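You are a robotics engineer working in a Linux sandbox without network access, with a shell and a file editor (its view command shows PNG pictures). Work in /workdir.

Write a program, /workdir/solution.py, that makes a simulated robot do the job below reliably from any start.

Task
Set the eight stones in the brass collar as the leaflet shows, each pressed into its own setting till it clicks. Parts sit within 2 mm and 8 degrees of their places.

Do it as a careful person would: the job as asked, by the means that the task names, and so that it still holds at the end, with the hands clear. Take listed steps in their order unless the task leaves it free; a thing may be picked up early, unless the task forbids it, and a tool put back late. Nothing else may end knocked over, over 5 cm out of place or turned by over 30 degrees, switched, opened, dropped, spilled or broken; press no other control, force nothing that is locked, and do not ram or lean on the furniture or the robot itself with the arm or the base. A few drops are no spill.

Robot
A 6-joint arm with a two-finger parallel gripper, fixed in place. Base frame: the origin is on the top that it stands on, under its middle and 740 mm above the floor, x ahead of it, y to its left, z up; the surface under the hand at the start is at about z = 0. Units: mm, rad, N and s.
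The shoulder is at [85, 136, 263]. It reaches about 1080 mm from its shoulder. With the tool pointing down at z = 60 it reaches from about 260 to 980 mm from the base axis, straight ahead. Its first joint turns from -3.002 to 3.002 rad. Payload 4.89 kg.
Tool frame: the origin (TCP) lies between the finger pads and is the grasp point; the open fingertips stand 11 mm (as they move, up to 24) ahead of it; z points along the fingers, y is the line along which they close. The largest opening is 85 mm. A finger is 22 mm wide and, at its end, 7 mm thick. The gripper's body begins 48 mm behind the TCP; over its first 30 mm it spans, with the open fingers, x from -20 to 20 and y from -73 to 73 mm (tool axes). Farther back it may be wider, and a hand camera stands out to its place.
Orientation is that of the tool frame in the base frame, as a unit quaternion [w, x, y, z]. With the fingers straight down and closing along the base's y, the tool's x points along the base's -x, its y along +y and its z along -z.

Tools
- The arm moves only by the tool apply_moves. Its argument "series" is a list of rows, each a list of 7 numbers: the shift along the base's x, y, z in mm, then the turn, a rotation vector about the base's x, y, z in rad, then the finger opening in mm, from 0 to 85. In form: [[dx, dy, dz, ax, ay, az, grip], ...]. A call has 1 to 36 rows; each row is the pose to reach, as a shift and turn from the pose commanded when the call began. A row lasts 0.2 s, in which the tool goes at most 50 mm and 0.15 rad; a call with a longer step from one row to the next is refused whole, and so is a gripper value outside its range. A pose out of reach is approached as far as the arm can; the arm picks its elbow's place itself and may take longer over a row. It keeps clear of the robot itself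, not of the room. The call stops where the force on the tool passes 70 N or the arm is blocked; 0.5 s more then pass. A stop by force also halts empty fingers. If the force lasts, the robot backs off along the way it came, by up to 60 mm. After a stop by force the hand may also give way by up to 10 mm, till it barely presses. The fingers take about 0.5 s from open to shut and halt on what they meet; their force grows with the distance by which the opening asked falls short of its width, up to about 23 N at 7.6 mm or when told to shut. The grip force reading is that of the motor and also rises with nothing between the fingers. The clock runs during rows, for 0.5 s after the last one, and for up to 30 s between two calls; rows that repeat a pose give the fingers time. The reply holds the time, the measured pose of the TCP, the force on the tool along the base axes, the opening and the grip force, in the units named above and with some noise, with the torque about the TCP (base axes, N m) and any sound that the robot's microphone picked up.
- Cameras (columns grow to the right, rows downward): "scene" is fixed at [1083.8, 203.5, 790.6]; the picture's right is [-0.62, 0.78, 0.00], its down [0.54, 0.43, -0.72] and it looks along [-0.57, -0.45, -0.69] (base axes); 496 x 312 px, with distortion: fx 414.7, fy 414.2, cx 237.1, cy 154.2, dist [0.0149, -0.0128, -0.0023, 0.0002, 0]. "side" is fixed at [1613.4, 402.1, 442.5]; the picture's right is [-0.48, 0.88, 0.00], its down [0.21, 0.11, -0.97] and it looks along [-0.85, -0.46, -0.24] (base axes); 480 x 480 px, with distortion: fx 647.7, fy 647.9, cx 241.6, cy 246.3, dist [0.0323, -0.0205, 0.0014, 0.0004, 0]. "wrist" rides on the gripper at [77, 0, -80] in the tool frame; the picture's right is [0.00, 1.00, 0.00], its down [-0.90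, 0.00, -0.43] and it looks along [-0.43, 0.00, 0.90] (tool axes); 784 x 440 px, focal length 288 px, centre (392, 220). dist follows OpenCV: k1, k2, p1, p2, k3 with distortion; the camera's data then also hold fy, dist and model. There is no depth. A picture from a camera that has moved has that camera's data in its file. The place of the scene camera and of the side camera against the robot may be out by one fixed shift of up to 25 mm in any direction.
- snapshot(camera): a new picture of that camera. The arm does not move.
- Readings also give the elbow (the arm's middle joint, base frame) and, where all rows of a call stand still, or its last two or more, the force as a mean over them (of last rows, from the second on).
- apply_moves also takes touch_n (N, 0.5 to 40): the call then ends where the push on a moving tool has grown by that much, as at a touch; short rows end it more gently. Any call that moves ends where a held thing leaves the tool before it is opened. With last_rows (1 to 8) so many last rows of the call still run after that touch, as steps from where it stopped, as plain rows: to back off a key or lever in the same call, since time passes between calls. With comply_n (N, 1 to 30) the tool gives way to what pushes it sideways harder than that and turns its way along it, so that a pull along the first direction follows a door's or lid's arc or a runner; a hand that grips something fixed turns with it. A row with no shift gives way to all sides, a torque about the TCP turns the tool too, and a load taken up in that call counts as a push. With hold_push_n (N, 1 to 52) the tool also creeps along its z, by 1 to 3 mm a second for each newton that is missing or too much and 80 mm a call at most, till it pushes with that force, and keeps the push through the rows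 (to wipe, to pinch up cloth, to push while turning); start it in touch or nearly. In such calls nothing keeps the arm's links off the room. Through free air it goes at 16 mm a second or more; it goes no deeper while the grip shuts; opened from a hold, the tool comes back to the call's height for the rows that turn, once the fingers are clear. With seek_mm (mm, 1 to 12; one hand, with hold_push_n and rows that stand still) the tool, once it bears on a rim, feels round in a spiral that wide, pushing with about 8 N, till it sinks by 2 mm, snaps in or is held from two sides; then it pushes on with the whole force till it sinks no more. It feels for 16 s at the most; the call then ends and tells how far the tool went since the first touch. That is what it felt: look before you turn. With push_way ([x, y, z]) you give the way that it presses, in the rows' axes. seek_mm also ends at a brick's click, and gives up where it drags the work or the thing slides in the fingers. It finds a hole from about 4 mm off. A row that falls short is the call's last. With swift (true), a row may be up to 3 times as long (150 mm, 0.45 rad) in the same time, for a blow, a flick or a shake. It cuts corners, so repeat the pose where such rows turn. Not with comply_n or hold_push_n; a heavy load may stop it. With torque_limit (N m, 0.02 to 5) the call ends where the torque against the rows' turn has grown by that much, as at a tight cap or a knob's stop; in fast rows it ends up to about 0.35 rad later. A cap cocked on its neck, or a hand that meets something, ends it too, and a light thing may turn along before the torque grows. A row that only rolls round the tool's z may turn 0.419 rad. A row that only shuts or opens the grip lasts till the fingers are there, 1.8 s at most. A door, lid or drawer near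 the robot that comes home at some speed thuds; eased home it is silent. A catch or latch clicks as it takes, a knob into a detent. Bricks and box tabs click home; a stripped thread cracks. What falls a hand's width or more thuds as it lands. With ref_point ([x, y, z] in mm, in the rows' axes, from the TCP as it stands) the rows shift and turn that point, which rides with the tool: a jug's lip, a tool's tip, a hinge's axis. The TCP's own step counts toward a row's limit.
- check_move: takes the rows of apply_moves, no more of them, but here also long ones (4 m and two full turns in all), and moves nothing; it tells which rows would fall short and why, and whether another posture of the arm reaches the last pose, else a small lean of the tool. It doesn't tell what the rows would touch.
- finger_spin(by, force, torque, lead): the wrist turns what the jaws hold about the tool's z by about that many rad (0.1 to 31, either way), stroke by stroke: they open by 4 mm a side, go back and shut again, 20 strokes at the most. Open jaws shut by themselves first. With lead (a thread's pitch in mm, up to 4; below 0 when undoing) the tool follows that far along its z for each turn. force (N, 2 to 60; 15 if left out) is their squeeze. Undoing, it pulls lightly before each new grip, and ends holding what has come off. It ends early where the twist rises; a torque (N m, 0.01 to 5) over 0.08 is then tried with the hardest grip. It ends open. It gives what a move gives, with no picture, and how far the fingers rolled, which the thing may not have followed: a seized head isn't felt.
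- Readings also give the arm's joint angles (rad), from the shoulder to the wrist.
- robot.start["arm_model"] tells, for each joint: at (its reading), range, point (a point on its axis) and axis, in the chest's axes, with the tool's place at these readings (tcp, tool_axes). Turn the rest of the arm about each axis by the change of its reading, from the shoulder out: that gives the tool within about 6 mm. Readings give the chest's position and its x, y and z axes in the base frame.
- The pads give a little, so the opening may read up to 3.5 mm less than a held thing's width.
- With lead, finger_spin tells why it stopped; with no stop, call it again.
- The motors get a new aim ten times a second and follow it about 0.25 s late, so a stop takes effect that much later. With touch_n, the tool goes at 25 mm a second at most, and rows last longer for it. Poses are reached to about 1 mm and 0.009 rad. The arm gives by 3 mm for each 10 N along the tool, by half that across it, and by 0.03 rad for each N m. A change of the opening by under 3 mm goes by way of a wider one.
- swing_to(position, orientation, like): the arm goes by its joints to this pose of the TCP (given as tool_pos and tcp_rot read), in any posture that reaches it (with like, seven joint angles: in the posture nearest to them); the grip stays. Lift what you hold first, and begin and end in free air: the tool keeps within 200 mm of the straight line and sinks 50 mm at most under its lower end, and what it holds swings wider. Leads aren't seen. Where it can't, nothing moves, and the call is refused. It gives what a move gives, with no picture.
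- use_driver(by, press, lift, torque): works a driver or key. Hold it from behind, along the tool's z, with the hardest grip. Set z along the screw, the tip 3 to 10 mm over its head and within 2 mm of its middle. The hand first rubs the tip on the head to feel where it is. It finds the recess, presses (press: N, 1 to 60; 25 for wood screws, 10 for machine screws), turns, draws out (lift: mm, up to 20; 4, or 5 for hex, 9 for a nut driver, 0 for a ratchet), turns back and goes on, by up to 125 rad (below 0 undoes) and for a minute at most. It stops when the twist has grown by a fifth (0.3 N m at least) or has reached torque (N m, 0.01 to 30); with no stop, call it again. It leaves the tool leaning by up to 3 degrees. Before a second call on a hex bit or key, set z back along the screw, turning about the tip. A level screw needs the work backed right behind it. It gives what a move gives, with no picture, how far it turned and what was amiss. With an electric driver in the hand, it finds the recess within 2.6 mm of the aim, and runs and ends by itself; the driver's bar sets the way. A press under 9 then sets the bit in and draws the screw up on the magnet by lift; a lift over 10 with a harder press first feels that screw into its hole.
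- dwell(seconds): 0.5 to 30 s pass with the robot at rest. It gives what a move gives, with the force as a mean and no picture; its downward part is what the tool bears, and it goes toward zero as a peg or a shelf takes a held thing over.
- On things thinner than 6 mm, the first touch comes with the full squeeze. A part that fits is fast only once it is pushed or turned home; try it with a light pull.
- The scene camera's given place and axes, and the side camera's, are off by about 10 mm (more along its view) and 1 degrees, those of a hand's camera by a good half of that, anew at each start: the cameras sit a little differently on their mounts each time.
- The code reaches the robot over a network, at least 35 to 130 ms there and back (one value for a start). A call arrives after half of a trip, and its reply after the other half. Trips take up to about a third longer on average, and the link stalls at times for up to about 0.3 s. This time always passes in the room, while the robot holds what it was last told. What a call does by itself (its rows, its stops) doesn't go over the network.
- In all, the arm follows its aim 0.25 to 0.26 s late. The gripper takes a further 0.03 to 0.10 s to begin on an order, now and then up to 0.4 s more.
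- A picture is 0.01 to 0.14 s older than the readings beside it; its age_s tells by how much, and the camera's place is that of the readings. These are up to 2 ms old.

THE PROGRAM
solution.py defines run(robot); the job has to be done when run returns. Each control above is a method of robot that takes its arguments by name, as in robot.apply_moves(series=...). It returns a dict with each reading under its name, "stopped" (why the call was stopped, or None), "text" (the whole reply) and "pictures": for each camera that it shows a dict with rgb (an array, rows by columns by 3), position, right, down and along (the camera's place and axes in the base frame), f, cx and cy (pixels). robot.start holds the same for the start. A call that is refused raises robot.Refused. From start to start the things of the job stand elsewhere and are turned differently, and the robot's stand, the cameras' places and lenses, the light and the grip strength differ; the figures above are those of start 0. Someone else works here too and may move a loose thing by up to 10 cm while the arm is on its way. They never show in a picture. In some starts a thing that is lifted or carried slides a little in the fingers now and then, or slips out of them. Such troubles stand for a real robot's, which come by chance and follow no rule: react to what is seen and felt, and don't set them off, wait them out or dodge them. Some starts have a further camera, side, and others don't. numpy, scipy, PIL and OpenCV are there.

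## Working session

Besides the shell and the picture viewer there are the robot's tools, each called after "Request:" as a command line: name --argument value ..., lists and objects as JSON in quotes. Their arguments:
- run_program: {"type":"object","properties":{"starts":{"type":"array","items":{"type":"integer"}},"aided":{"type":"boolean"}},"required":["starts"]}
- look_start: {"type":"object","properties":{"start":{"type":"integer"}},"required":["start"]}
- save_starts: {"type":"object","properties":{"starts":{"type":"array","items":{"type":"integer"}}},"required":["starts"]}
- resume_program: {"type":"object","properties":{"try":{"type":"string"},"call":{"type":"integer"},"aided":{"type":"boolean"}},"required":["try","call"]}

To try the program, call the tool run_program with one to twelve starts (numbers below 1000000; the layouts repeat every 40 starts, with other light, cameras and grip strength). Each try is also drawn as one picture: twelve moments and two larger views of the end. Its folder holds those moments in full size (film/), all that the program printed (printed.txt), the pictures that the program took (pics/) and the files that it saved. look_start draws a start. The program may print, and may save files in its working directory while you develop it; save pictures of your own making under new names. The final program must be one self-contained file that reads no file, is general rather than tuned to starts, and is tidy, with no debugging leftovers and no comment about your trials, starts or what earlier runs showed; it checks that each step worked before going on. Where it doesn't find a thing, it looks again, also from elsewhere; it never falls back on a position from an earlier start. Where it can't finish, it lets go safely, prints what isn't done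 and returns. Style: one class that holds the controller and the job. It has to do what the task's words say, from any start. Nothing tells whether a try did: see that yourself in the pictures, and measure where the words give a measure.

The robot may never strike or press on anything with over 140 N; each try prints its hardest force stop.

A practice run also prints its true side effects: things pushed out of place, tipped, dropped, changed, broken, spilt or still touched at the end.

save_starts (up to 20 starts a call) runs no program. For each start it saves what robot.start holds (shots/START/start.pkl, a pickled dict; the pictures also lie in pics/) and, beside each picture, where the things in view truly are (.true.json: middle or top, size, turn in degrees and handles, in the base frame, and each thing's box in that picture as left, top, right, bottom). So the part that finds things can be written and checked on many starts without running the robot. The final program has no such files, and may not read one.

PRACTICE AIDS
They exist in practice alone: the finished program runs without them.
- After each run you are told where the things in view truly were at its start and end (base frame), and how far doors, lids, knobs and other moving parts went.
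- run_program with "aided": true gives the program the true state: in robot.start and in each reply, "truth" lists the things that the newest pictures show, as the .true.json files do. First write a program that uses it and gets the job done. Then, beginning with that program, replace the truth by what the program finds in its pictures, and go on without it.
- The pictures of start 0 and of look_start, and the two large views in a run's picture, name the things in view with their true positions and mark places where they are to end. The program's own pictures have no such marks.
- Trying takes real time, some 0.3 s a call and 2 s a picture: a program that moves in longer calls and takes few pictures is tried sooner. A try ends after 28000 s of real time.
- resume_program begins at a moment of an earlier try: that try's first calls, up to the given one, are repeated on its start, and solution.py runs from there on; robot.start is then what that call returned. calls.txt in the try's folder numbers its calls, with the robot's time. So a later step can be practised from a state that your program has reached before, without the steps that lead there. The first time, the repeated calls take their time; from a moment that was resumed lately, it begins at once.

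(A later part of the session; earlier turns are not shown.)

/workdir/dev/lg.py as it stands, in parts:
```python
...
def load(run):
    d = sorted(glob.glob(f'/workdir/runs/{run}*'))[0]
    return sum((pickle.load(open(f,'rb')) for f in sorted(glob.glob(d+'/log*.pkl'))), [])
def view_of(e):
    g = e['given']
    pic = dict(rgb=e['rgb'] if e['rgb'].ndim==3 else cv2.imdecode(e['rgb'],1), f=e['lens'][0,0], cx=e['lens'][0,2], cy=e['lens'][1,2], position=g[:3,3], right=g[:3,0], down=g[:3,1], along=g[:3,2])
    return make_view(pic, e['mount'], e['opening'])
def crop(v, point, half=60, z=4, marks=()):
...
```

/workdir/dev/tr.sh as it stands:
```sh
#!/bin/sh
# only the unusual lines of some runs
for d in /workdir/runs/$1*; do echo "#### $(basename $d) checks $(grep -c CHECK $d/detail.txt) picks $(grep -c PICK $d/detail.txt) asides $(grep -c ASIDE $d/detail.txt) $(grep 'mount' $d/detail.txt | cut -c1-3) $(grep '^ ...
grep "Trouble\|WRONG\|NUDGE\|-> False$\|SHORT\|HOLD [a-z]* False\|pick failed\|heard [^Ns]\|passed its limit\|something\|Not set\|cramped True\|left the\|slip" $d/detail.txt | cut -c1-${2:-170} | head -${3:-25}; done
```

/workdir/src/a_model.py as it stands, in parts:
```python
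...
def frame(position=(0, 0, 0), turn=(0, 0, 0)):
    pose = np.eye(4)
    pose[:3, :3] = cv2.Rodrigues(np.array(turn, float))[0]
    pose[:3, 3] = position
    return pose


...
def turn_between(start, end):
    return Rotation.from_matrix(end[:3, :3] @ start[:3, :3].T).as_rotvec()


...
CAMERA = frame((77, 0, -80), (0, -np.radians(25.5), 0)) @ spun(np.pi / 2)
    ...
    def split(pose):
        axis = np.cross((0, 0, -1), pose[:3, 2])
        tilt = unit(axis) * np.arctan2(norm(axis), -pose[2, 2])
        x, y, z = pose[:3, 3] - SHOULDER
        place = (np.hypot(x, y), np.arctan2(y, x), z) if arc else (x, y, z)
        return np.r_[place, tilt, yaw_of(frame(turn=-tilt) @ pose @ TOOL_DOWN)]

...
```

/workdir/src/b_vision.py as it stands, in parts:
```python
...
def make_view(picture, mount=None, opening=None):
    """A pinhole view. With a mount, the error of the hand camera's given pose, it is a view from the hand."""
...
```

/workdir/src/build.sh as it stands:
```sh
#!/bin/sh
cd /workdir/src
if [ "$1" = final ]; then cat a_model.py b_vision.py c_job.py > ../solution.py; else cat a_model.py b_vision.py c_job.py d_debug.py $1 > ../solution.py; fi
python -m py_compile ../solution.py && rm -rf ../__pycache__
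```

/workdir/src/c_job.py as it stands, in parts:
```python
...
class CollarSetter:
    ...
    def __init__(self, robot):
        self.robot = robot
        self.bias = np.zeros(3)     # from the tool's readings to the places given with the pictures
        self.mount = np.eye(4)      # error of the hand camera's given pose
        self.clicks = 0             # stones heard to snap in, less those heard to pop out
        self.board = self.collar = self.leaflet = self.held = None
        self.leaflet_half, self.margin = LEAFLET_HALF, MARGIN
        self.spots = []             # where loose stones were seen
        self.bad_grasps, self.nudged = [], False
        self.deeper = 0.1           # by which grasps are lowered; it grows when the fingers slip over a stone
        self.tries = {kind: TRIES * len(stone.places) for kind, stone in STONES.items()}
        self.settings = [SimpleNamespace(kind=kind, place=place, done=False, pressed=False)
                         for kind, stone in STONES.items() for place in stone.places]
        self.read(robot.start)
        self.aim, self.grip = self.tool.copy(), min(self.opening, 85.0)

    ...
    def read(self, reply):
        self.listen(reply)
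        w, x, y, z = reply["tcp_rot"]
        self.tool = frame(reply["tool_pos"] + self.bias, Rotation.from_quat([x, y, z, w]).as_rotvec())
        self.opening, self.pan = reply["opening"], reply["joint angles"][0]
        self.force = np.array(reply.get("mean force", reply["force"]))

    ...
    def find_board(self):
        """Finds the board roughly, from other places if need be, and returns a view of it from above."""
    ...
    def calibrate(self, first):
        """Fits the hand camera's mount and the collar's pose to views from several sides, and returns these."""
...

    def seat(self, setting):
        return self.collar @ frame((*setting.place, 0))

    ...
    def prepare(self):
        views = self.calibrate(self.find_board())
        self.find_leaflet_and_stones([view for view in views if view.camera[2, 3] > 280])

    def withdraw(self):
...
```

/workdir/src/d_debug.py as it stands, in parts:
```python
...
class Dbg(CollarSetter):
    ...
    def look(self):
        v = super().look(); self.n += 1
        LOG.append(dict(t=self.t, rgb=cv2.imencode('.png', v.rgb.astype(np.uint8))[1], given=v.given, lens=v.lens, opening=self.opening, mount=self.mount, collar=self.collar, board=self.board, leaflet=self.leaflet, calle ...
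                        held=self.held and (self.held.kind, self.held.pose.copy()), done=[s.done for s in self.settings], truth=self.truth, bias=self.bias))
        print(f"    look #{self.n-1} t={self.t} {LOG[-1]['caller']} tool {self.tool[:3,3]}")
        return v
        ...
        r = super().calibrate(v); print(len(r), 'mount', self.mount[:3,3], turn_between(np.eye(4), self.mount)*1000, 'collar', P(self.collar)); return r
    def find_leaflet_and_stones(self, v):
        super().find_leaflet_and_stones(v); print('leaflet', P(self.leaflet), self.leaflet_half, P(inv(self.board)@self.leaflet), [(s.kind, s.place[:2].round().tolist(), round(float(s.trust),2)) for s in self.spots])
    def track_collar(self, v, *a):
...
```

```bash
cd /workdir && sed -n '14,30p' runs/038_start164/detail.txt | cut -c1-190; sed -n '505,526p' runs/038_start164/detail.txt | cut -c1-190; cat > dev/z1.py <<'E'
exec(open('/workdir/dev/lg.py').read())
np.set_printoptions(suppress=True, precision=1, linewidth=200)
out=[]
for f in glob.glob('shots/*/start.pkl'):
    s=pickle.load(open(f,'rb')); n=int(f.split('/')[1]); p=s['pictures']['wrist']
    w,x,y,z=s['tcp_rot']; tool=frame(s['tool_pos'],Rotation.from_quat([x,y,z,w]).as_rotvec())
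    G=np.eye(4); G[:3,:3]=np.array([p['right'],p['down'],p['along']]).T; G[:3,3]=p['position']
    M=inv(tool)@G
    out.append((n,M[:3,3],turn_between(CAMERA,M)*1000,p['f'],s['opening']))
for o in sorted(out,key=lambda o:-norm(o[1]-CAMERA[:3,3]))[:8]: print(*o)
print([o for o in out if o[0]==164])
E
python dev/z1.py; grep -h "mount" runs/0[23]*/detail.txt | grep -o "mount \[[^]]*\]" | tr -d '[]' | awk '{print $4,$2,$3}' | sort -n | sed -n '1,6p;$p'
```

```text
    look #10 t=48.0 look_at/inspect tool [  49.69 -648.43   72.78]
    look #11 t=50.1 look_at/look_aslant tool [ -39.34 -647.37   52.34]
      MEASURE turquoise tilt 1 q 1.00 0.3s
      WAY [0.] [tilt 1 z -0.0 q [1. 1.]] [tilt 179 z -3.7 q []]
      refit turquoise n=2 [-3.0 -647.4 -0.0 yaw 21.3 tilt 0.0] q 0.99 (free z -0.0 tilt 1 q 1.00) | err [-0.  -0.4 -0.5] tilt 0
      grasps 90 best cost 0.6 ready True open 8.0 lean 0 0.2s
    look #12 t=55.4 approach/set_stone tool [  -3.92 -651.22   53.36]
      refit turquoise n=3 [-3.0 -647.6 -0.0 yaw 21.3 tilt 0.0] q 0.97 (free z -0.2 tilt 1 q 0.97) | err [-0.  -0.6 -0.5] tilt 0
      grasps 90 best cost 0.0 ready True open 8.0 lean 0 0.3s
   t=55.4 PICK cost 0.0 ready True cramped False lean 0 tilt 0
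        settle [ 0.5  -0.38 -0.48] -> [ 0.5  -0.38 -0.48] aim [-0.  0.  0.] in 0 bias [ 0.58 -2.62 -4.74]
        settle [ 0.6   0.52 -0.08] -> [ 0.6   0.52 -0.08] aim [-0.    0.    0.98] in 0 bias [ 0.58 -2.62 -4.74]
        grip 26.1 -> 26.4 z 28.1 F [-0.45 -0.02  0.86]
      pick failed: op 26.4 width 29.6 off [0.6  0.62 0.32]
Trouble: the grip on the turquoise stone failed
== t=61.2 turquoise clicks 0
    look #13 t=63.5 look_at/inspect tool [  16.17 -699.91   71.15]
Trouble: stopped in row 3: the held thing left the tool
== t=771.9 coral clicks 0
    look #104 t=775.5 look_at/inspect tool [ 189.74 -679.01   72.  ]
    look #105 t=779.0 look_at/look_aslant tool [ 150.72 -604.76   51.55]
      MEASURE coral tilt 3 q 0.67 tilt 29 q 0.63 1.2s
      WAY [0.] [tilt 3 z -0.4 q [1.   0.69]] [tilt 177 z -4.5 q [0.69 0.64]] [tilt 29 z -4.4 q [0.61 0.72]]
    look #106 t=784.0 look_at/look_aslant tool [ 202.02 -577.8    69.65]
      WAY [0.] [tilt 2 z -0.3 q [1.   0.69 0.51]] [tilt 178 z -4.3 q [0.68 0.53 0.34]] [tilt 29 z -4.3 q [0.36 0.4  0.69]] [tilt 158 z -5.2 q []]
      refit coral n=2 [148.8 -641.2 -0.0 yaw 35.6 tilt 0.0] q 0.67 (free z -0.4 tilt 3 q 0.67) | err [-0.2 -0.2 -0.5] tilt 0
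      grasps 130 best cost 0.2 ready True open 8.0 lean 0 0.3s
    look #107 t=787.1 approach/set_stone tool [ 149.65 -640.38   51.64]
      refit coral n=3 [148.7 -641.3 -0.0 yaw 35.9 tilt 0.0] q 0.67 (free z -0.4 tilt 2 q 0.68) | err [-0.3 -0.3 -0.5] tilt 0
      grasps 130 best cost 0.1 ready True open 8.0 lean 0 0.3s
   t=787.1 PICK cost 0.1 ready True cramped False lean 0 tilt 0
        settle [-0.19 -0.3  -0.01] -> [-0.19 -0.3  -0.01] aim [0. 0. 0.] in 0 bias [-2.15 -1.48 -4.66]
        settle [-0.39 -0.    0.09] -> [-0.39 -0.    0.09] aim [0.   0.   0.51] in 0 bias [-2.15 -1.48 -4.66]
        grip 20.1 -> 22.9 z 27.0 F [ 0.12 -0.05  0.04]
   t=793.4 heard None stop stopped in row 3: the force on the tool passed its limit at  z 37.2 F [-0.4, 0.7, 2.9] op 10.8
      pick failed: op 10.8 width 23.6 off [-0.29 -0.5   4.39]
Trouble: stopped in row 3: the force on the tool passed its limit at 70 N (the readings are from after the stop)
== t=794.7 coral clicks 0
    look #108 t=798.6 look_at/inspect tool [ 104.6  -673.32   70.78]
164 [ 75.3  -0.5 -75.6] [-0.2 -0.3  1.1] 287.5 85.1
38 [ 77.2  -0.8 -80.2] [ 0.3  0.7 -1.5] 287.5 85.3
19 [ 76.3   0.2 -80.4] [-0.8 -0.   0.8] 287.5 85.5
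454 [ 76.4   0.4 -80.4] [1.9 1.2 1.7] 287.5 85.2
37 [ 77.1   0.6 -80.5] [1.1 1.1 1.1] 287.5 85.3
10 [ 77.   -0.2 -79.3] [-0.3  0.7 -0.6] 287.5 85.0
26 [ 76.6  -0.5 -80.3] [-1.   0.  -0.4] 287.5 85.4
284 [ 76.8  -0.6 -80.3] [0.5 0.2 0.1] 287.5 85.2
[(164, array([ 75.3,  -0.5, -75.6]), array([-0.2, -0.3,  1.1]), 287.5, 85.1)]
-18.82 -0.49 5.67
-16.59 -2.07 -0.4
-16.57 -2.14 -0.63
-16.3 -2.01 -0.67
-13.67 1.36 -1.61
-11.55 -2.14 0.7
15.15 -4.3 3.07
```

```bash
cd /workdir && cat > dev/z2.py <<'E'
exec(open('/workdir/dev/lg.py').read())
np.set_printoptions(suppress=True, precision=2, linewidth=200)
for run in sys.argv[1:]:
  for d in sorted(glob.glob(f'runs/{run}*')):
    L=pickle.load(open(d+'/log00.pkl','rb'))
    R=np.array([e['given'][:3,:3] for e in L]); B=np.array([e['bias'] for e in L])
    def fit(n,along):
        A=np.concatenate([np.broadcast_to(np.eye(3),R[:n].shape),R[:n,:,2:] if along else R[:n]],2).reshape(3*len(R[:n]),-1)
        x=np.linalg.lstsq(A,B[:n].ravel(),rcond=None)[0]
        return x,(B[:n].ravel()-A@x).reshape(-1,3).std(0)
    x,s=fit(60,False); y,t=fit(10,True); z,_=fit(60,True)
    print(d[5:],'all',x,s,'| along10',y,t,'| along60',z[3].round(2),'mount',L[-1]['mount'][:3,3])
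E
python dev/z2.py 038 037 034 | cut -c1-220
```

```text
038_start164 all [-0.3  -0.26  0.34 -0.08 -0.04  5.23] [0.16 0.12 0.16] | along10 [-0.29 -0.21  0.37  5.3 ] [0.14 0.16 0.16] | along60 5.13 mount [ -0.49   5.67 -18.82]
038_start18 all [ 0.06 -0.44  0.14 -0.11  0.03  0.1 ] [0.16 0.17 0.17] | along10 [ 0.08 -0.36  0.25  0.16] [0.09 0.19 0.14] | along60 0.15 mount [1.98 0.45 5.97]
038_start46 all [ 0.    0.38 -0.   -0.04  0.09 -0.06] [0.15 0.15 0.16] | along10 [-0.04  0.32  0.26  0.19] [0.19 0.12 0.15] | along60 0.14 mount [-2.6   1.3  14.74]
038_start517 all [-0.01  0.54 -0.02  0.07  0.08 -0.06] [0.15 0.17 0.15] | along10 [-0.04  0.55  0.07  0.05] [0.12 0.19 0.13] | along60 0.08 mount [ 2.14 -1.28  0.11]
037_start124 all [-0.52 -0.17  0.16  0.08  0.01  0.05] [0.14 0.15 0.15] | along10 [-0.46 -0.25  0.25  0.12] [0.13 0.16 0.09] | along60 0.08 mount [-0.08  3.4  -0.74]
037_start16 all [ 0.25 -0.35  0.37  0.07 -0.07  0.27] [0.16 0.12 0.2 ] | along10 [ 0.34 -0.31  0.07  0.09] [0.09 0.11 0.21] | along60 0.12 mount [2.17 3.99 3.18]
037_start37 all [-0.07  0.32  0.1  -0.04  0.02  0.02] [0.16 0.16 0.16] | along10 [-0.12  0.29  0.09 -0.02] [0.13 0.14 0.14] | along60 0.05 mount [0.96 2.31 5.23]
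037_start44 all [-0.35 -0.06  0.07  0.04  0.1   0.04] [0.15 0.16 0.14] | along10 [-0.25 -0.1   0.3   0.28] [0.13 0.19 0.12] | along60 0.23 mount [-1.25  0.4   2.36]
037_start444 all [-0.08 -0.43  0.5  -0.13 -0.13  0.39] [0.18 0.17 0.16] | along10 [-0.1  -0.43 -0.03 -0.15] [0.12 0.17 0.16] | along60 0.13 mount [ 3.86 -3.87  8.66]
037_start445 all [ 0.3  -0.48  0.21  0.03  0.02  0.09] [0.15 0.17 0.19] | along10 [ 0.26 -0.44  0.06  0.02] [0.09 0.17 0.22] | along60 0.13 mount [ 0.57  0.5  10.92]
037_start454 all [ 0.3   0.08  0.22 -0.11 -0.02  0.14] [0.15 0.15 0.16] | along10 [0.27 0.12 0.31 0.28] [0.16 0.14 0.17] | along60 0.1 mount [ 7.17 -1.49  7.27]
037_start458 all [-0.5   0.3   0.34  0.11 -0.02  0.22] [0.14 0.14 0.18] | along10 [-0.46  0.29  0.08  0.04] [0.17 0.2  0.12] | along60 0.19 mount [-3.46  3.8   7.73]
037_start512 all [-0.5  -0.18  0.33 -0.11 -0.04  0.23] [0.13 0.17 0.14] | along10 [-0.5  -0.16  0.13  0.03] [0.14 0.19 0.11] | along60 0.16 mount [-3.08  0.1   1.12]
037_start517 all [-0.08  0.57  0.22  0.07 -0.02  0.17] [0.18 0.14 0.16] | along10 [-0.08  0.57  0.19  0.12] [0.2  0.17 0.17] | along60 0.13 mount [ 2.1  -1.54  0.12]
037_start525 all [-0.19 -0.15  0.09  0.09 -0.    0.06] [0.13 0.16 0.19] | along10 [-0.14 -0.16  0.07  0.  ] [0.12 0.18 0.25] | along60 0.06 mount [4.34 2.18 2.39]
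037_start84 all [-0.31 -0.15  0.34  0.11 -0.07  0.27] [0.17 0.12 0.13] | along10 [-0.29 -0.24  0.03  0.02] [0.14 0.11 0.09] | along60 0.14 mount [-3.56  0.94  7.84]
034_start442 all [ 0.16 -0.04  0.39  0.08 -0.06  0.35] [0.15 0.15 0.17] | along10 [ 0.15 -0.    0.28  0.36] [0.14 0.17 0.14] | along60 0.21 mount [-1.73  0.23 -7.39]Traceback (most recent call last):
  File "/workdir/dev/z2.py", line 5, in <module>
    L=pickle.load(open(d+'/log00.pkl','rb'))
                  ~~~~^^^^^^^^^^^^^^^^^^^^^
FileNotFoundError: [Errno 2] No such file or directory: 'runs/034_start444/log00.pkl'
```

```bash
cd /workdir && for f in runs/0[23]*/detail.txt; do echo "$(grep -o 'mount \[[^]]*\]' $f | head -1 | tr -d '[]' | awk '{print $4}') $(grep -o 'bias \[[^]]*\]' $f | tr -d '[]' | awk '{s+=$4;n++}END{if(n)printf "%.2f",s/n}') $f $(grep -c 'grip on' $f)"; done | awk 'NF==4' > /tmp/b.txt; sort -n /tmp/b.txt | head -8; echo; sort -k2 -n /tmp/b.txt | sed -n '1,5p;$p'; wc -l /tmp/b.txt; grep -n "CAMERA\|make_view\|\.given\|view.tool\b" src/[abc]_*.py | cut -c1-170
```

```text
-18.82 -4.16 runs/038_start164/detail.txt 52
-16.59 -2.49 runs/031_start252/detail.txt 6
-16.3 -2.58 runs/032_start252/detail.txt 1
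-11.55 0.09 runs/033_start24/detail.txt 0
-7.82 0.09 runs/034_start452/detail.txt 0
-7.39 0.07 runs/034_start442/detail.txt 0
-7.22 0.03 runs/033_start422/detail.txt 0
-6.98 0.06 runs/032_start319/detail.txt 0

-18.82 -4.16 runs/038_start164/detail.txt 52
-16.3 -2.58 runs/032_start252/detail.txt 1
-16.59 -2.49 runs/031_start252/detail.txt 6
0.45 0.01 runs/033_start403/detail.txt 0
6.29 0.02 runs/032_start338/detail.txt 0
3.18 0.17 runs/037_start16/detail.txt 0
52 /tmp/b.txt
src/a_model.py:228:CAMERA = frame((77, 0, -80), (0, -np.radians(25.5), 0)) @ spun(np.pi / 2)
src/b_vision.py:34:def make_view(picture, mount=None, opening=None):
src/b_vision.py:51:        view.tool, view.camera = given @ inv(CAMERA), given @ mount
src/b_vision.py:52:        view.hand = cover(view, [apply(view.tool, part) for part in finger_hulls(opening)], 2)
src/c_job.py:200:        view = make_view(self.picture("wrist"), self.mount, self.opening)
src/c_job.py:201:        self.bias = self.bias + (view.tool - self.tool)[:3, 3]
src/c_job.py:202:        self.aim = self.tool = view.tool
src/c_job.py:212:            camera = tool @ CAMERA @ self.mount
src/c_job.py:221:        return [make_view(self.picture(name)) for name in ("scene", "side") if name in self.robot.start["pictures"]]
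src/c_job.py:231:        views = [make_view(picture) for picture in self.robot.start["pictures"].values()]
src/c_job.py:261:            return np.concatenate([misfit(view, apply(collar(x), points), edges, normals, view.given @ mount)
src/c_job.py:282:            view.camera = view.given @ self.mount
src/c_job.py:317:            near = view.tool is None or norm(place - view.camera[:3, 3]) < 700
src/c_job.py:671:        pose, quality = fit_stone(held.kind, [view], view.tool @ held.pose, sigma, (6, 3, 2), view.tool)
src/c_job.py:672:        pose = inv(view.tool) @ pose
src/c_job.py:690:            self.track_collar(view, [apply(view.tool @ held.pose, STONES[held.kind].solid)])
```

```bash
cd /workdir && python - <<'E'
def rep(a,b):
    global s
    assert s.count(a)==1,(s.count(a),a)
    s=s.replace(a,b)
p='src/b_vision.py'; s=open(p).read()
rep('''def make_view(picture, mount=None, opening=None):
    """A pinhole view. With a mount, the error of the hand camera's given pose, it is a view from the hand."""
''','''def make_view(picture, mount=None, opening=None, holder=CAMERA):
    """A pinhole view. For one from the hand, holder is the given pose on the tool and mount the error of that."""
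''')
rep("given @ inv(CAMERA), given @ mount","given @ inv(holder), given @ mount")
open(p,'w').write(s)
p='src/c_job.py'; s=open(p).read()
rep('''        self.mount = np.eye(4)      # error of the hand camera's given pose
''','''        self.holder = CAMERA        # the hand camera's given pose in the tool frame
        self.mount = np.eye(4)      # the error of that pose
''')
rep('''self.mount, self.opening)
        self.bias = self.bias + (view.tool - self.tool)[:3, 3]
''','''self.mount, self.opening, self.holder)
        self.bias = view.bias = self.bias + (view.tool - self.tool)[:3, 3]
''')
rep("camera = tool @ CAMERA @ self.mount","camera = tool @ self.holder @ self.mount")
rep('''    def seat(self, setting):
''','''    def fit_holder(self, views):
        """The part of the views' bias that turns with the hand is a shift of its camera along the line of sight."""
        slopes = np.vstack([np.c_[np.eye(3), view.given[:3, 2]] for view in views])
        shift = np.linalg.lstsq(slopes, np.concatenate([view.bias for view in views]), rcond=None)[0][3]
        if abs(shift) > 0.7:
            self.holder = self.holder @ frame((0, 0, shift))

    def seat(self, setting):
''')
rep('''        views = self.calibrate(self.find_board())
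''','''        views = self.calibrate(self.find_board())
        self.fit_holder(views)
''')
open(p,'w').write(s)
p='src/d_debug.py'; s=open(p).read()
rep('''    def find_leaflet_and_stones(self, v):
''','''    def fit_holder(self, v):
        super().fit_holder(v); print('holder', (inv(CAMERA) @ self.holder)[:3, 3])
    def find_leaflet_and_stones(self, v):
''')
rep("mount=self.mount, collar","mount=self.mount, holder=self.holder, collar")
open(p,'w').write(s)
E
sed -i "s/e\['mount'\], e\['opening'\])/e['mount'], e['opening'], e.get('holder', CAMERA))/" dev/lg.py; sh src/build.sh
```

```text
(no output)
```

Request:
save_starts --starts '[600,601,602,603,604,605,606,607,608,609,610,611,612,613,614,615,616,617,618,619]'

```text
shots/600: start.pkl, pics/000_scene.true.json, pics/000_wrist.true.json, pics/000_side.true.json
shots/601: start.pkl, pics/000_scene.true.json, pics/000_wrist.true.json, pics/000_side.true.json
shots/602: start.pkl, pics/000_scene.true.json, pics/000_wrist.true.json, pics/000_side.true.json
shots/603: start.pkl, pics/000_scene.true.json, pics/000_wrist.true.json, pics/000_side.true.json
shots/604: start.pkl, pics/000_scene.true.json, pics/000_wrist.true.json, pics/000_side.true.json
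shots/605: start.pkl, pics/000_scene.true.json, pics/000_wrist.true.json, pics/000_side.true.json
shots/606: start.pkl, pics/000_scene.true.json, pics/000_wrist.true.json, pics/000_side.true.json
shots/607: start.pkl, pics/000_scene.true.json, pics/000_wrist.true.json, pics/000_side.true.json
shots/608: start.pkl, pics/000_scene.true.json, pics/000_wrist.true.json, pics/000_side.true.json
shots/609: start.pkl, pics/000_scene.true.json, pics/000_wrist.true.json, pics/000_side.true.json
shots/610: start.pkl, pics/000_scene.true.json, pics/000_wrist.true.json, pics/000_side.true.json
shots/611: start.pkl, pics/000_scene.true.json, pics/000_wrist.true.json, pics/000_side.true.json
shots/612: start.pkl, pics/000_scene.true.json, pics/000_wrist.true.json, pics/000_side.true.json
shots/613: start.pkl, pics/000_scene.true.json, pics/000_wrist.true.json, pics/000_side.true.json
shots/614: start.pkl, pics/000_scene.true.json, pics/000_wrist.true.json, pics/000_side.true.json
shots/615: start.pkl, pics/000_scene.true.json, pics/000_wrist.true.json, pics/000_side.true.json
shots/616: start.pkl, pics/000_scene.true.json, pics/000_wrist.true.json, pics/000_side.true.json
shots/617: start.pkl, pics/000_scene.true.json, pics/000_wrist.true.json, pics/000_side.true.json
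shots/618: start.pkl, pics/000_scene.true.json, pics/000_wrist.true.json, pics/000_side.true.json
shots/619: start.pkl, pics/000_scene.true.json, pics/000_wrist.true.json, pics/000_side.true.json
```

Request:
run_program --starts '[164,252,517]' --aided true

```text
start 164: the program ran to its end; ended at 392 s after 418 calls; force stops 0; side effects: none; picture: runs/040_start164/film.png
truly, at the start (base frame, mm): oval turquoise stone middle [-3.0, -647.0, 7.0], turned -159.0 degrees; teardrop amber stone middle [132.0, -354.0, 7.0], turned -23.0 degrees; six-sided coral stone middle [295.0, -473.0, 7.0], turned -178.0 degrees; six-sided coral stone middle [149.0, -641.0, 7.0], turned 156.0 degrees; square lapis stone middle [107.0, -840.0, 11.0], turned 94.0 degrees; square lapis stone middle [238.0, -358.0, 7.0], turned 2.0 degrees; round jade stone middle [-9.0, -774.0, 7.0], turned 168.0 degrees; round jade stone middle [-19.0, -349.0, 7.0], turned 158.0 degrees; brass collar middle [98.0, -500.0, 17.0], turned 90.0 degrees; leaflet middle [-185.0, -451.0, 133.0], turned 98.0 degrees; stone tray middle [136.0, -785.0, 5.0], turned 69.0 degrees; stone tray middle [110.0, -240.0, 5.0], turned 90.0 degrees
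truly, at the end (base frame, mm): oval turquoise stone middle [145.0, -500.0, 23.0], turned -90.0 degrees; teardrop amber stone middle [188.0, -500.0, 23.0], turned 90.0 degrees; six-sided coral stone middle [132.0, -537.0, 23.0], turned 90.0 degrees; six-sided coral stone middle [132.0, -462.0, 23.0], turned -150.0 degrees; square lapis stone middle [108.0, -436.0, 23.0], turned 0.0 degrees; square lapis stone middle [108.0, -564.0, 23.0], turned -90.0 degrees; round jade stone middle [79.0, -575.0, 23.0], turned 147.0 degrees; round jade stone middle [79.0, -424.0, 23.0], turned 63.0 degrees; brass collar middle [98.0, -500.0, 17.0], turned 90.0 degrees; stone tray middle [110.0, -240.0, 5.0], turned 90.0 degrees; leaflet middle [-185.0, -451.0, 133.0], turned 98.0 degrees; stone tray middle [136.0, -785.0, 5.0], turned 69.0 degrees
All eight stones are set.
END t 392.1 clicks 8 looks 48

start 252: the program ran to its end; ended at 420 s after 470 calls; force stops 0; side effects: none; picture: runs/040_start252/film.png
truly, at the start (base frame, mm): oval turquoise stone middle [85.0, -779.0, 11.0], turned 110.0 degrees; teardrop amber stone middle [255.0, -404.0, 7.0], turned 127.0 degrees; six-sided coral stone middle [261.0, -504.0, 7.0], turned 87.0 degrees; six-sided coral stone middle [-10.0, -868.0, 7.0], turned 156.0 degrees; square lapis stone middle [156.0, -634.0, 7.0], turned -63.0 degrees; square lapis stone middle [26.0, -358.0, 7.0], turned 16.0 degrees; round jade stone middle [231.0, -658.0, 7.0], turned -121.0 degrees; round jade stone middle [246.0, -249.0, 7.0], turned -50.0 degrees
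truly, at the end (base frame, mm): oval turquoise stone middle [145.0, -500.0, 23.0], turned 91.0 degrees; teardrop amber stone middle [188.0, -500.0, 23.0], turned 89.0 degrees; six-sided coral stone middle [132.0, -537.0, 23.0], turned 89.0 degrees; six-sided coral stone middle [132.0, -463.0, 23.0], turned -150.0 degrees; square lapis stone middle [109.0, -564.0, 23.0], turned -91.0 degrees; square lapis stone middle [109.0, -436.0, 23.0], turned 90.0 degrees; round jade stone middle [80.0, -575.0, 23.0], turned -101.0 degrees; round jade stone middle [80.0, -425.0, 23.0], turned -170.0 degrees; brass collar middle [98.0, -500.0, 17.0], turned 90.0 degrees; leaflet middle [-150.0, -461.0, 133.0], turned 83.0 degrees; stone tray middle [110.0, -240.0, 5.0], turned 90.0 degrees; stone tray middle [104.0, -761.0, 5.0], turned 88.0 degrees
All eight stones are set.
END t 419.8 clicks 8 looks 50

start 517: the program ran to its end; ended at 463 s after 448 calls; force stops 0; side effects: none; picture: runs/040_start517/film.png
truly, at the start (base frame, mm): oval turquoise stone middle [165.0, -732.0, 11.0], turned 73.0 degrees; teardrop amber stone middle [349.0, -174.0, 7.0], turned -45.0 degrees; six-sided coral stone middle [355.0, -495.0, 7.0], turned 140.0 degrees; six-sided coral stone middle [231.0, -656.0, 7.0], turned 67.0 degrees; square lapis stone middle [158.0, -826.0, 11.0], turned -62.0 degrees; square lapis stone middle [-57.0, -323.0, 7.0], turned 35.0 degrees; round jade stone middle [171.0, -866.0, 11.0], turned 104.0 degrees; round jade stone middle [370.0, -395.0, 7.0], turned 131.0 degrees; leaflet middle [-153.0, -598.0, 133.0], turned 87.0 degrees; pack of polishing cloths middle [-215.0, -930.0, 45.0], turned 87.0 degrees; stone tray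 middle [172.0, -793.0, 5.0], turned 107.0 degrees
truly, at the end (base frame, mm): oval turquoise stone middle [195.0, -500.0, 23.0], turned 90.0 degrees; teardrop amber stone middle [238.0, -500.0, 23.0], turned 90.0 degrees; six-sided coral stone middle [183.0, -537.0, 23.0], turned 150.0 degrees; six-sided coral stone middle [183.0, -463.0, 23.0], turned 90.0 degrees; square lapis stone middle [159.0, -564.0, 23.0], turned 89.0 degrees; square lapis stone middle [159.0, -436.0, 23.0], turned -179.0 degrees; round jade stone middle [130.0, -575.0, 23.0], turned 26.0 degrees; round jade stone middle [130.0, -425.0, 23.0], turned 36.0 degrees; brass collar middle [149.0, -500.0, 17.0], turned 90.0 degrees; stone tray middle [160.0, -240.0, 5.0], turned 90.0 degrees; leaflet middle [-153.0, -598.0, 133.0], turned 87.0 degrees; stone tray middle [172.0, -793.0, 5.0], turned 107.0 degrees
All eight stones are set.
END t 462.4 clicks 8 looks 47
```

```bash
cd /workdir; ls runs | tail -4; R=$(ls runs | tail -1 | cut -c1-3); sh dev/tr.sh $R 150 14; grep holder runs/$R*/detail.txt; python dev/z1.py | head -5
```

```text
038_start517
040_start164
040_start252
040_start517
#### 040_start164 checks 0 picks 9 asides 1 10  ] 215.0 [
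#### 040_start252 checks 0 picks 10 asides 2 10  ] 215.0 [
      HOLD coral False moved [-0.08 -0.18  0.  ] turn -0.1 q 0.29
#### 040_start517 checks 0 picks 9 asides 1 10  ] 215.0 [
runs/040_start164/detail.txt:holder [-0.   -0.    5.02]
runs/040_start252/detail.txt:holder [ 0.   -0.    3.16]
runs/040_start517/detail.txt:holder [0. 0. 0.]
164 [ 75.3  -0.5 -75.6] [-0.2 -0.3  1.1] 287.5 85.1
619 [ 75.4   0.6 -76.7] [ 0.1 -2.2  1.1] 287.5 85.2
38 [ 77.2  -0.8 -80.2] [ 0.3  0.7 -1.5] 287.5 85.3
19 [ 76.3   0.2 -80.4] [-0.8 -0.   0.8] 287.5 85.5
454 [ 76.4   0.4 -80.4] [1.9 1.2 1.7] 287.5 85.2
```

```bash
cd /workdir && sh src/build.sh final && awk 'length>120{print FNR": "length}' solution.py; wc -l solution.py; cp src/c_job.py dev/c_job_v6.py; cp src/a_model.py dev/a_model_v6.py; cp src/b_vision.py dev/b_vision_v6.py; python -m pyflakes solution.py 2>&1 | head
```

```text
1483 solution.py
python3.13: No module named pyflakes
```

Request:
run_program --starts '[1000,1001,1002,1003,1004,1005,1006,1007,1008,1009,1010,1011]' --aided false

```text
start 1000: the program ran to its end; ended at 453 s after 450 calls; force stops 0; side effects: none; picture: runs/041_start1000/film.png
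truly, at the start (base frame, mm): oval turquoise stone middle [658.0, -93.0, 7.0], turned -54.0 degrees; teardrop amber stone middle [182.0, -47.0, 7.0], turned 96.0 degrees; six-sided coral stone middle [316.0, -388.0, 7.0], turned -125.0 degrees; six-sided coral stone middle [580.0, -393.0, 7.0], turned 49.0 degrees; square lapis stone middle [886.0, -267.0, 7.0], turned 119.0 degrees; square lapis stone middle [254.0, -439.0, 7.0], turned -51.0 degrees; round jade stone middle [595.0, -191.0, 7.0], turned -114.0 degrees; round jade stone middle [257.0, -114.0, 11.0], turned -144.0 degrees
truly, at the end (base frame, mm): oval turquoise stone middle [451.0, -256.0, 23.0], turned 1.0 degrees; teardrop amber stone middle [451.0, -213.0, 23.0], turned -180.0 degrees; six-sided coral stone middle [488.0, -268.0, 23.0], turned -121.0 degrees; six-sided coral stone middle [414.0, -268.0, 23.0], turned -120.0 degrees; square lapis stone middle [515.0, -292.0, 23.0], turned -1.0 degrees; square lapis stone middle [387.0, -292.0, 23.0], turned -90.0 degrees; round jade stone middle [526.0, -321.0, 23.0], turned -16.0 degrees; round jade stone middle [376.0, -321.0, 23.0], turned -16.0 degrees; brass collar middle [451.0, -302.0, 17.0], turned -180.0 degrees; stone tray middle [710.0, -290.0, 5.0], turned -180.0 degrees; stone tray middle [228.0, -162.0, 5.0], turned 159.0 degrees; leaflet middle [361.0, -603.0, 133.0], turned -175.0 degrees
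All eight stones are set.

start 1001: the program ran to its end; ended at 548 s after 618 calls; force stops 0; side effects: none; picture: runs/041_start1001/film.png
truly, at the start (base frame, mm): oval turquoise stone middle [96.0, -640.0, 7.0], turned 69.0 degrees; teardrop amber stone middle [109.0, -358.0, 7.0], turned 17.0 degrees; six-sided coral stone middle [309.0, -127.0, 7.0], turned 74.0 degrees; six-sided coral stone middle [69.0, -812.0, 7.0], turned 167.0 degrees; square lapis stone middle [325.0, -715.0, 7.0], turned 140.0 degrees; square lapis stone middle [282.0, -261.0, 7.0], turned -4.0 degrees; round jade stone middle [222.0, -788.0, 11.0], turned -38.0 degrees; round jade stone middle [42.0, -320.0, 7.0], turned -95.0 degrees; leaflet middle [-130.0, -541.0, 133.0], turned 94.0 degrees; brass collar middle [148.0, -500.0, 17.0], turned 90.0 degrees; stone tray middle [160.0, -760.0, 5.0], turned 90.0 degrees; stone tray middle [160.0, -240.0, 5.0], turned 90.0 degrees
truly, at the end (base frame, mm): oval turquoise stone middle [194.0, -500.0, 23.0], turned 93.0 degrees; teardrop amber stone middle [237.0, -501.0, 23.0], turned 93.0 degrees; six-sided coral stone middle [182.0, -463.0, 23.0], turned 150.0 degrees; six-sided coral stone middle [181.0, -538.0, 23.0], turned 90.0 degrees; square lapis stone middle [158.0, -564.0, 23.0], turned 180.0 degrees; square lapis stone middle [158.0, -436.0, 23.0], turned -90.0 degrees; round jade stone middle [129.0, -425.0, 23.0], turned 151.0 degrees; round jade stone middle [129.0, -575.0, 23.0], turned -15.0 degrees; brass collar middle [148.0, -500.0, 17.0], turned 90.0 degrees; leaflet middle [-130.0, -541.0, 133.0], turned 94.0 degrees; stone tray middle [160.0, -760.0, 5.0], turned 90.0 degrees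; stone tray middle [160.0, -240.0, 5.0], turned 90.0 degrees
Trouble: stopped in row 1: the held thing left the tool
All eight stones are set.

start 1002: the program ran to its end; ended at 370 s after 412 calls; force stops 0; side effects: none; picture: runs/041_start1002/film.png
truly, at the start (base frame, mm): oval turquoise stone middle [806.0, 448.0, 7.0], turned 19.0 degrees; teardrop amber stone middle [479.0, -22.0, 7.0], turned 70.0 degrees; six-sided coral stone middle [384.0, -53.0, 11.0], turned -68.0 degrees; six-sided coral stone middle [674.0, 218.0, 11.0], turned -161.0 degrees; square lapis stone middle [766.0, 154.0, 7.0], turned -49.0 degrees; square lapis stone middle [529.0, -79.0, 7.0], turned 111.0 degrees; round jade stone middle [881.0, 259.0, 7.0], turned 121.0 degrees; round jade stone middle [281.0, 121.0, 7.0], turned -65.0 degrees
truly, at the end (base frame, mm): oval turquoise stone middle [498.0, 138.0, 23.0], turned 45.0 degrees; teardrop amber stone middle [468.0, 169.0, 23.0], turned -134.0 degrees; six-sided coral stone middle [481.0, 103.0, 23.0], turned 105.0 degrees; six-sided coral stone middle [534.0, 156.0, 23.0], turned 164.0 degrees; square lapis stone middle [569.0, 158.0, 23.0], turned -45.0 degrees; square lapis stone middle [478.0, 67.0, 23.0], turned 136.0 degrees; round jade stone middle [598.0, 145.0, 23.0], turned -150.0 degrees; round jade stone middle [491.0, 39.0, 23.0], turned -9.0 degrees; brass collar middle [531.0, 105.0, 17.0], turned -135.0 degrees; stone tray middle [727.0, 256.0, 5.0], turned -125.0 degrees; leaflet middle [804.0, -19.0, 133.0], turned -138.0 degrees; stone tray middle [341.0, -90.0, 5.0], turned -131.0 degrees
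All eight stones are set.

start 1003: the program ran to its end; ended at 411 s after 430 calls; force stops 0; side effects: none; picture: runs/041_start1003/film.png
truly, at the start (base frame, mm): oval turquoise stone middle [742.0, -308.0, 11.0], turned -94.0 degrees; teardrop amber stone middle [351.0, -137.0, 7.0], turned 91.0 degrees; six-sided coral stone middle [275.0, -397.0, 7.0], turned -161.0 degrees; six-sided coral stone middle [756.0, -262.0, 11.0], turned -88.0 degrees; square lapis stone middle [677.0, -73.0, 7.0], turned -158.0 degrees; square lapis stone middle [301.0, -139.0, 7.0], turned -23.0 degrees; round jade stone middle [596.0, -393.0, 7.0], turned -98.0 degrees; round jade stone middle [241.0, -140.0, 7.0], turned -91.0 degrees; pack of brass sheet middle [20.0, -660.0, 25.0], turned -177.0 degrees; stone tray middle [190.0, -290.0, 5.0], turned 180.0 degrees; leaflet middle [509.0, -544.0, 133.0], turned -175.0 degrees
truly, at the end (base frame, mm): oval turquoise stone middle [450.0, -255.0, 23.0], turned -180.0 degrees; teardrop amber stone middle [450.0, -212.0, 23.0], turned -180.0 degrees; six-sided coral stone middle [413.0, -267.0, 23.0], turned -60.0 degrees; six-sided coral stone middle [487.0, -267.0, 23.0], turned 179.0 degrees; square lapis stone middle [386.0, -291.0, 23.0], turned -179.0 degrees; square lapis stone middle [514.0, -291.0, 23.0], turned 0.0 degrees; round jade stone middle [526.0, -320.0, 23.0], turned -12.0 degrees; round jade stone middle [375.0, -320.0, 23.0], turned 170.0 degrees; brass collar middle [450.0, -301.0, 17.0], turned -180.0 degrees; leaflet middle [509.0, -544.0, 133.0], turned -175.0 degrees; stone tray middle [710.0, -290.0, 5.0], turned 180.0 degrees; stone tray middle [190.0, -290.0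, 5.0], turned 180.0 degrees
All eight stones are set.

start 1004: the program ran to its end; ended at 438 s after 472 calls; force stops 0; side effects: none; picture: runs/041_start1004/film.png
truly, at the start (base frame, mm): oval turquoise stone middle [-3.0, -647.0, 7.0], turned -159.0 degrees; teardrop amber stone middle [132.0, -354.0, 7.0], turned -23.0 degrees; six-sided coral stone middle [295.0, -473.0, 7.0], turned -178.0 degrees; six-sided coral stone middle [149.0, -641.0, 7.0], turned 156.0 degrees; square lapis stone middle [107.0, -840.0, 11.0], turned 94.0 degrees; square lapis stone middle [238.0, -358.0, 7.0], turned 2.0 degrees; round jade stone middle [-9.0, -774.0, 7.0], turned 168.0 degrees; round jade stone middle [-19.0, -349.0, 7.0], turned 158.0 degrees; brass collar middle [98.0, -500.0, 17.0], turned 90.0 degrees; stone tray middle [110.0, -240.0, 5.0], turned 90.0 degrees
truly, at the end (base frame, mm): oval turquoise stone middle [143.0, -500.0, 23.0], turned -90.0 degrees; teardrop amber stone middle [186.0, -499.0, 23.0], turned 90.0 degrees; six-sided coral stone middle [131.0, -537.0, 23.0], turned 89.0 degrees; six-sided coral stone middle [131.0, -462.0, 23.0], turned 31.0 degrees; square lapis stone middle [107.0, -564.0, 23.0], turned 90.0 degrees; square lapis stone middle [107.0, -436.0, 23.0], turned -90.0 degrees; round jade stone middle [78.0, -424.0, 23.0], turned 132.0 degrees; round jade stone middle [78.0, -575.0, 23.0], turned -154.0 degrees; brass collar middle [97.0, -500.0, 17.0], turned 90.0 degrees; leaflet middle [-185.0, -451.0, 133.0], turned 98.0 degrees; stone tray middle [110.0, -240.0, 5.0], turned 90.0 degrees; stone tray middle [136.0, -785.0, 5.0], turned 69.0 degrees
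Trouble: stopped in row 1: the held thing left the tool
Trouble: stopped in row 1: the held thing left the tool
All eight stones are set.

start 1005: the program ran to its end; ended at 428 s after 486 calls; force stops 0; side effects: none; picture: runs/041_start1005/film.png
truly, at the start (base frame, mm): oval turquoise stone middle [197.0, -719.0, 7.0], turned 127.0 degrees; teardrop amber stone middle [10.0, -363.0, 11.0], turned -93.0 degrees; six-sided coral stone middle [277.0, -313.0, 7.0], turned 23.0 degrees; six-sided coral stone middle [409.0, -598.0, 11.0], turned 135.0 degrees; square lapis stone middle [450.0, -844.0, 7.0], turned 126.0 degrees; square lapis stone middle [33.0, -480.0, 7.0], turned 11.0 degrees; round jade stone middle [259.0, -803.0, 7.0], turned -62.0 degrees; round jade stone middle [-60.0, -518.0, 7.0], turned -175.0 degrees
truly, at the end (base frame, mm): oval turquoise stone middle [209.0, -498.0, 23.0], turned 135.0 degrees; teardrop amber stone middle [239.0, -468.0, 23.0], turned 136.0 degrees; six-sided coral stone middle [226.0, -533.0, 23.0], turned -46.0 degrees; six-sided coral stone middle [174.0, -481.0, 23.0], turned 16.0 degrees; square lapis stone middle [229.0, -569.0, 23.0], turned -134.0 degrees; square lapis stone middle [138.0, -478.0, 23.0], turned 46.0 degrees; round jade stone middle [109.0, -491.0, 23.0], turned -160.0 degrees; round jade stone middle [216.0, -598.0, 23.0], turned -91.0 degrees; brass collar middle [176.0, -531.0, 17.0], turned 135.0 degrees; stone tray middle [394.0, -612.0, 5.0], turned 155.0 degrees; leaflet middle [32.0, -806.0, 133.0], turned 136.0 degrees; stone tray middle [-10.0, -316.0, 5.0], turned 151.0 degrees
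All eight stones are set.

start 1006: the program ran to its end; ended at 441 s after 470 calls; force stops 0; side effects: none; picture: runs/041_start1006/film.png
truly, at the start (base frame, mm): oval turquoise stone middle [495.0, -421.0, 7.0], turned 63.0 degrees; teardrop amber stone middle [446.0, -177.0, 7.0], turned -10.0 degrees; six-sided coral stone middle [248.0, -260.0, 7.0], turned -96.0 degrees; six-sided coral stone middle [651.0, -289.0, 7.0], turned 129.0 degrees; square lapis stone middle [478.0, -600.0, 7.0], turned 157.0 degrees; square lapis stone middle [495.0, -118.0, 7.0], turned -131.0 degrees; round jade stone middle [509.0, -492.0, 11.0], turned -48.0 degrees; round jade stone middle [125.0, -243.0, 7.0], turned -137.0 degrees; brass collar middle [387.0, -320.0, 17.0], turned 135.0 degrees; stone tray middle [580.0, -495.0, 5.0], turned 135.0 degrees
truly, at the end (base frame, mm): oval turquoise stone middle [421.0, -286.0, 23.0], turned 136.0 degrees; teardrop amber stone middle [451.0, -255.0, 23.0], turned 135.0 degrees; six-sided coral stone middle [438.0, -321.0, 23.0], turned -165.0 degrees; six-sided coral stone middle [385.0, -268.0, 23.0], turned -165.0 degrees; square lapis stone middle [350.0, -266.0, 23.0], turned 135.0 degrees; square lapis stone middle [441.0, -356.0, 23.0], turned -45.0 degrees; round jade stone middle [321.0, -279.0, 23.0], turned -101.0 degrees; round jade stone middle [428.0, -385.0, 23.0], turned 16.0 degrees; brass collar middle [388.0, -319.0, 17.0], turned 135.0 degrees; leaflet middle [197.0, -518.0, 133.0], turned 132.0 degrees; stone tray middle [580.0, -495.0, 5.0], turned 135.0 degrees; stone tray middle [212.0, -127.0, 5.0], turned 135.0 degrees
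Trouble: stopped in row 6: the held thing left the tool
All eight stones are set.

start 1007: the program ran to its end; ended at 471 s after 491 calls; force stops 0; side effects: none; picture: runs/041_start1007/film.png
truly, at the start (base frame, mm): oval turquoise stone middle [571.0, -315.0, 7.0], turned -45.0 degrees; teardrop amber stone middle [248.0, -232.0, 7.0], turned -128.0 degrees; six-sided coral stone middle [467.0, -125.0, 7.0], turned 82.0 degrees; six-sided coral stone middle [625.0, -524.0, 11.0], turned 105.0 degrees; square lapis stone middle [567.0, -691.0, 7.0], turned 138.0 degrees; square lapis stone middle [335.0, -170.0, 7.0], turned -88.0 degrees; round jade stone middle [494.0, -414.0, 7.0], turned -111.0 degrees; round jade stone middle [271.0, -162.0, 11.0], turned 171.0 degrees; leaflet middle [238.0, -512.0, 133.0], turned 140.0 degrees
truly, at the end (base frame, mm): oval turquoise stone middle [421.0, -286.0, 23.0], turned -45.0 degrees; teardrop amber stone middle [451.0, -256.0, 23.0], turned 135.0 degrees; six-sided coral stone middle [438.0, -321.0, 23.0], turned 14.0 degrees; six-sided coral stone middle [386.0, -268.0, 23.0], turned -166.0 degrees; square lapis stone middle [440.0, -357.0, 23.0], turned -135.0 degrees; square lapis stone middle [350.0, -266.0, 23.0], turned -136.0 degrees; round jade stone middle [321.0, -279.0, 23.0], turned -119.0 degrees; round jade stone middle [428.0, -385.0, 23.0], turned 132.0 degrees; brass collar middle [388.0, -319.0, 17.0], turned 135.0 degrees; leaflet middle [238.0, -512.0, 133.0], turned 140.0 degrees; stone tray middle [580.0, -499.0, 5.0], turned 133.0 degrees; stone tray middle [263.0, -72.0, 5.0], turned 137.0 degrees
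Trouble: stopped in row 5: the held thing left the tool
Trouble: stopped in row 3: the held thing left the tool
All eight stones are set.

start 1008: the program ran to its end; ended at 464 s after 485 calls; force stops 0; side effects: none; picture: runs/041_start1008/film.png
truly, at the start (base frame, mm): oval turquoise stone middle [542.0, -648.0, 7.0], turned -38.0 degrees; teardrop amber stone middle [210.0, -294.0, 7.0], turned -56.0 degrees; six-sided coral stone middle [332.0, 49.0, 7.0], turned -7.0 degrees; six-sided coral stone middle [509.0, -474.0, 11.0], turned 73.0 degrees; square lapis stone middle [436.0, -511.0, 7.0], turned -89.0 degrees; square lapis stone middle [464.0, -150.0, 7.0], turned -46.0 degrees; round jade stone middle [641.0, -313.0, 7.0], turned -146.0 degrees; round jade stone middle [248.0, -271.0, 7.0], turned 80.0 degrees; stone tray middle [212.0, -127.0, 5.0], turned 135.0 degrees; brass collar middle [387.0, -320.0, 17.0], turned 135.0 degrees
truly, at the end (base frame, mm): oval turquoise stone middle [420.0, -286.0, 23.0], turned -45.0 degrees; teardrop amber stone middle [451.0, -255.0, 23.0], turned 137.0 degrees; six-sided coral stone middle [385.0, -268.0, 23.0], turned 135.0 degrees; six-sided coral stone middle [438.0, -321.0, 23.0], turned -105.0 degrees; square lapis stone middle [440.0, -357.0, 23.0], turned 45.0 degrees; square lapis stone middle [349.0, -266.0, 23.0], turned -135.0 degrees; round jade stone middle [321.0, -279.0, 23.0], turned 124.0 degrees; round jade stone middle [427.0, -385.0, 23.0], turned -151.0 degrees; brass collar middle [387.0, -319.0, 17.0], turned 135.0 degrees; stone tray middle [580.0, -495.0, 5.0], turned 135.0 degrees; stone tray middle [212.0, -127.0, 5.0], turned 135.0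 degrees; leaflet middle [177.0, -523.0, 133.0], turned 139.0 degrees
Trouble: stopped in row 1: the held thing left the tool
Trouble: the fingers met something beside the jade stone
All eight stones are set.

start 1009: the program ran to its end; ended at 420 s after 478 calls; force stops 0; side effects: none; picture: runs/041_start1009/film.png
truly, at the start (base frame, mm): oval turquoise stone middle [771.0, -305.0, 11.0], turned -82.0 degrees; teardrop amber stone middle [304.0, -43.0, 7.0], turned -52.0 degrees; six-sided coral stone middle [360.0, -313.0, 7.0], turned -24.0 degrees; six-sided coral stone middle [668.0, -267.0, 7.0], turned 5.0 degrees; square lapis stone middle [516.0, -75.0, 7.0], turned 13.0 degrees; square lapis stone middle [432.0, -52.0, 7.0], turned -152.0 degrees; round jade stone middle [717.0, -136.0, 7.0], turned -59.0 degrees; round jade stone middle [279.0, -102.0, 7.0], turned -67.0 degrees
truly, at the end (base frame, mm): oval turquoise stone middle [499.0, -206.0, 23.0], turned 0.0 degrees; teardrop amber stone middle [499.0, -163.0, 23.0], turned -178.0 degrees; six-sided coral stone middle [537.0, -218.0, 23.0], turned 180.0 degrees; six-sided coral stone middle [462.0, -218.0, 23.0], turned 180.0 degrees; square lapis stone middle [435.0, -242.0, 23.0], turned -90.0 degrees; square lapis stone middle [563.0, -242.0, 23.0], turned 0.0 degrees; round jade stone middle [574.0, -271.0, 23.0], turned -59.0 degrees; round jade stone middle [424.0, -271.0, 23.0], turned -168.0 degrees; brass collar middle [499.0, -252.0, 17.0], turned 180.0 degrees; leaflet middle [508.0, -518.0, 133.0], turned 169.0 degrees; stone tray middle [240.0, -240.0, 5.0], turned 180.0 degrees; stone tray middle [796.0, -277.0, 5.0], turned 175.0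 degrees
Trouble: the jade stone is no longer where it was
All eight stones are set.

start 1010: the program ran to its end; ended at 380 s after 429 calls; force stops 0; side effects: none; picture: runs/041_start1010/film.png
truly, at the start (base frame, mm): oval turquoise stone middle [761.0, -551.0, 7.0], turned 123.0 degrees; teardrop amber stone middle [432.0, -22.0, 7.0], turned 2.0 degrees; six-sided coral stone middle [508.0, -66.0, 7.0], turned -41.0 degrees; six-sided coral stone middle [478.0, -423.0, 7.0], turned 62.0 degrees; square lapis stone middle [619.0, -99.0, 7.0], turned 97.0 degrees; square lapis stone middle [222.0, -185.0, 7.0], turned 87.0 degrees; round jade stone middle [652.0, -186.0, 7.0], turned -3.0 degrees; round jade stone middle [391.0, 44.0, 7.0], turned 5.0 degrees; leaflet middle [218.0, -438.0, 133.0], turned 129.0 degrees
truly, at the end (base frame, mm): oval turquoise stone middle [491.0, -215.0, 23.0], turned 136.0 degrees; teardrop amber stone middle [522.0, -185.0, 23.0], turned 135.0 degrees; six-sided coral stone middle [509.0, -250.0, 23.0], turned -166.0 degrees; six-sided coral stone middle [456.0, -198.0, 23.0], turned 76.0 degrees; square lapis stone middle [420.0, -196.0, 23.0], turned 46.0 degrees; square lapis stone middle [512.0, -286.0, 23.0], turned -135.0 degrees; round jade stone middle [392.0, -209.0, 23.0], turned -87.0 degrees; round jade stone middle [499.0, -314.0, 23.0], turned 137.0 degrees; brass collar middle [459.0, -248.0, 17.0], turned 135.0 degrees; stone tray middle [651.0, -424.0, 5.0], turned 135.0 degrees; stone tray middle [283.0, -57.0, 5.0], turned 135.0 degrees; leaflet middle [218.0, -438.0, 133.0], turned 129.0 degrees
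Trouble: the coral stone is no longer where it was
All eight stones are set.

start 1011: the program ran to its end; ended at 431 s after 435 calls; force stops 0; side effects: none; picture: runs/041_start1011/film.png
truly, at the start (base frame, mm): oval turquoise stone middle [816.0, -96.0, 7.0], turned -96.0 degrees; teardrop amber stone middle [263.0, -87.0, 7.0], turned -128.0 degrees; six-sided coral stone middle [247.0, -393.0, 7.0], turned -25.0 degrees; six-sided coral stone middle [551.0, -73.0, 7.0], turned 93.0 degrees; square lapis stone middle [686.0, -404.0, 7.0], turned -162.0 degrees; square lapis stone middle [315.0, -257.0, 7.0], turned 129.0 degrees; round jade stone middle [695.0, -161.0, 7.0], turned 90.0 degrees; round jade stone middle [267.0, -338.0, 7.0], turned -57.0 degrees; stone tray middle [710.0, -290.0, 5.0], turned -180.0 degrees; brass collar middle [450.0, -302.0, 17.0], turned 180.0 degrees
truly, at the end (base frame, mm): oval turquoise stone middle [450.0, -255.0, 23.0], turned -179.0 degrees; teardrop amber stone middle [451.0, -212.0, 23.0], turned 179.0 degrees; six-sided coral stone middle [413.0, -267.0, 23.0], turned 179.0 degrees; six-sided coral stone middle [488.0, -267.0, 23.0], turned 0.0 degrees; square lapis stone middle [514.0, -291.0, 23.0], turned 0.0 degrees; square lapis stone middle [386.0, -290.0, 23.0], turned -90.0 degrees; round jade stone middle [526.0, -320.0, 23.0], turned 101.0 degrees; round jade stone middle [375.0, -319.0, 23.0], turned 23.0 degrees; brass collar middle [450.0, -301.0, 17.0], turned 180.0 degrees; leaflet middle [515.0, -568.0, 133.0], turned 176.0 degrees; stone tray middle [710.0, -290.0, 5.0], turned -180.0 degrees; stone tray middle [172.0, -316.0, 5.0], turned 155.0 degrees
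Trouble: the amber stone is no longer where it was
All eight stones are set.
```

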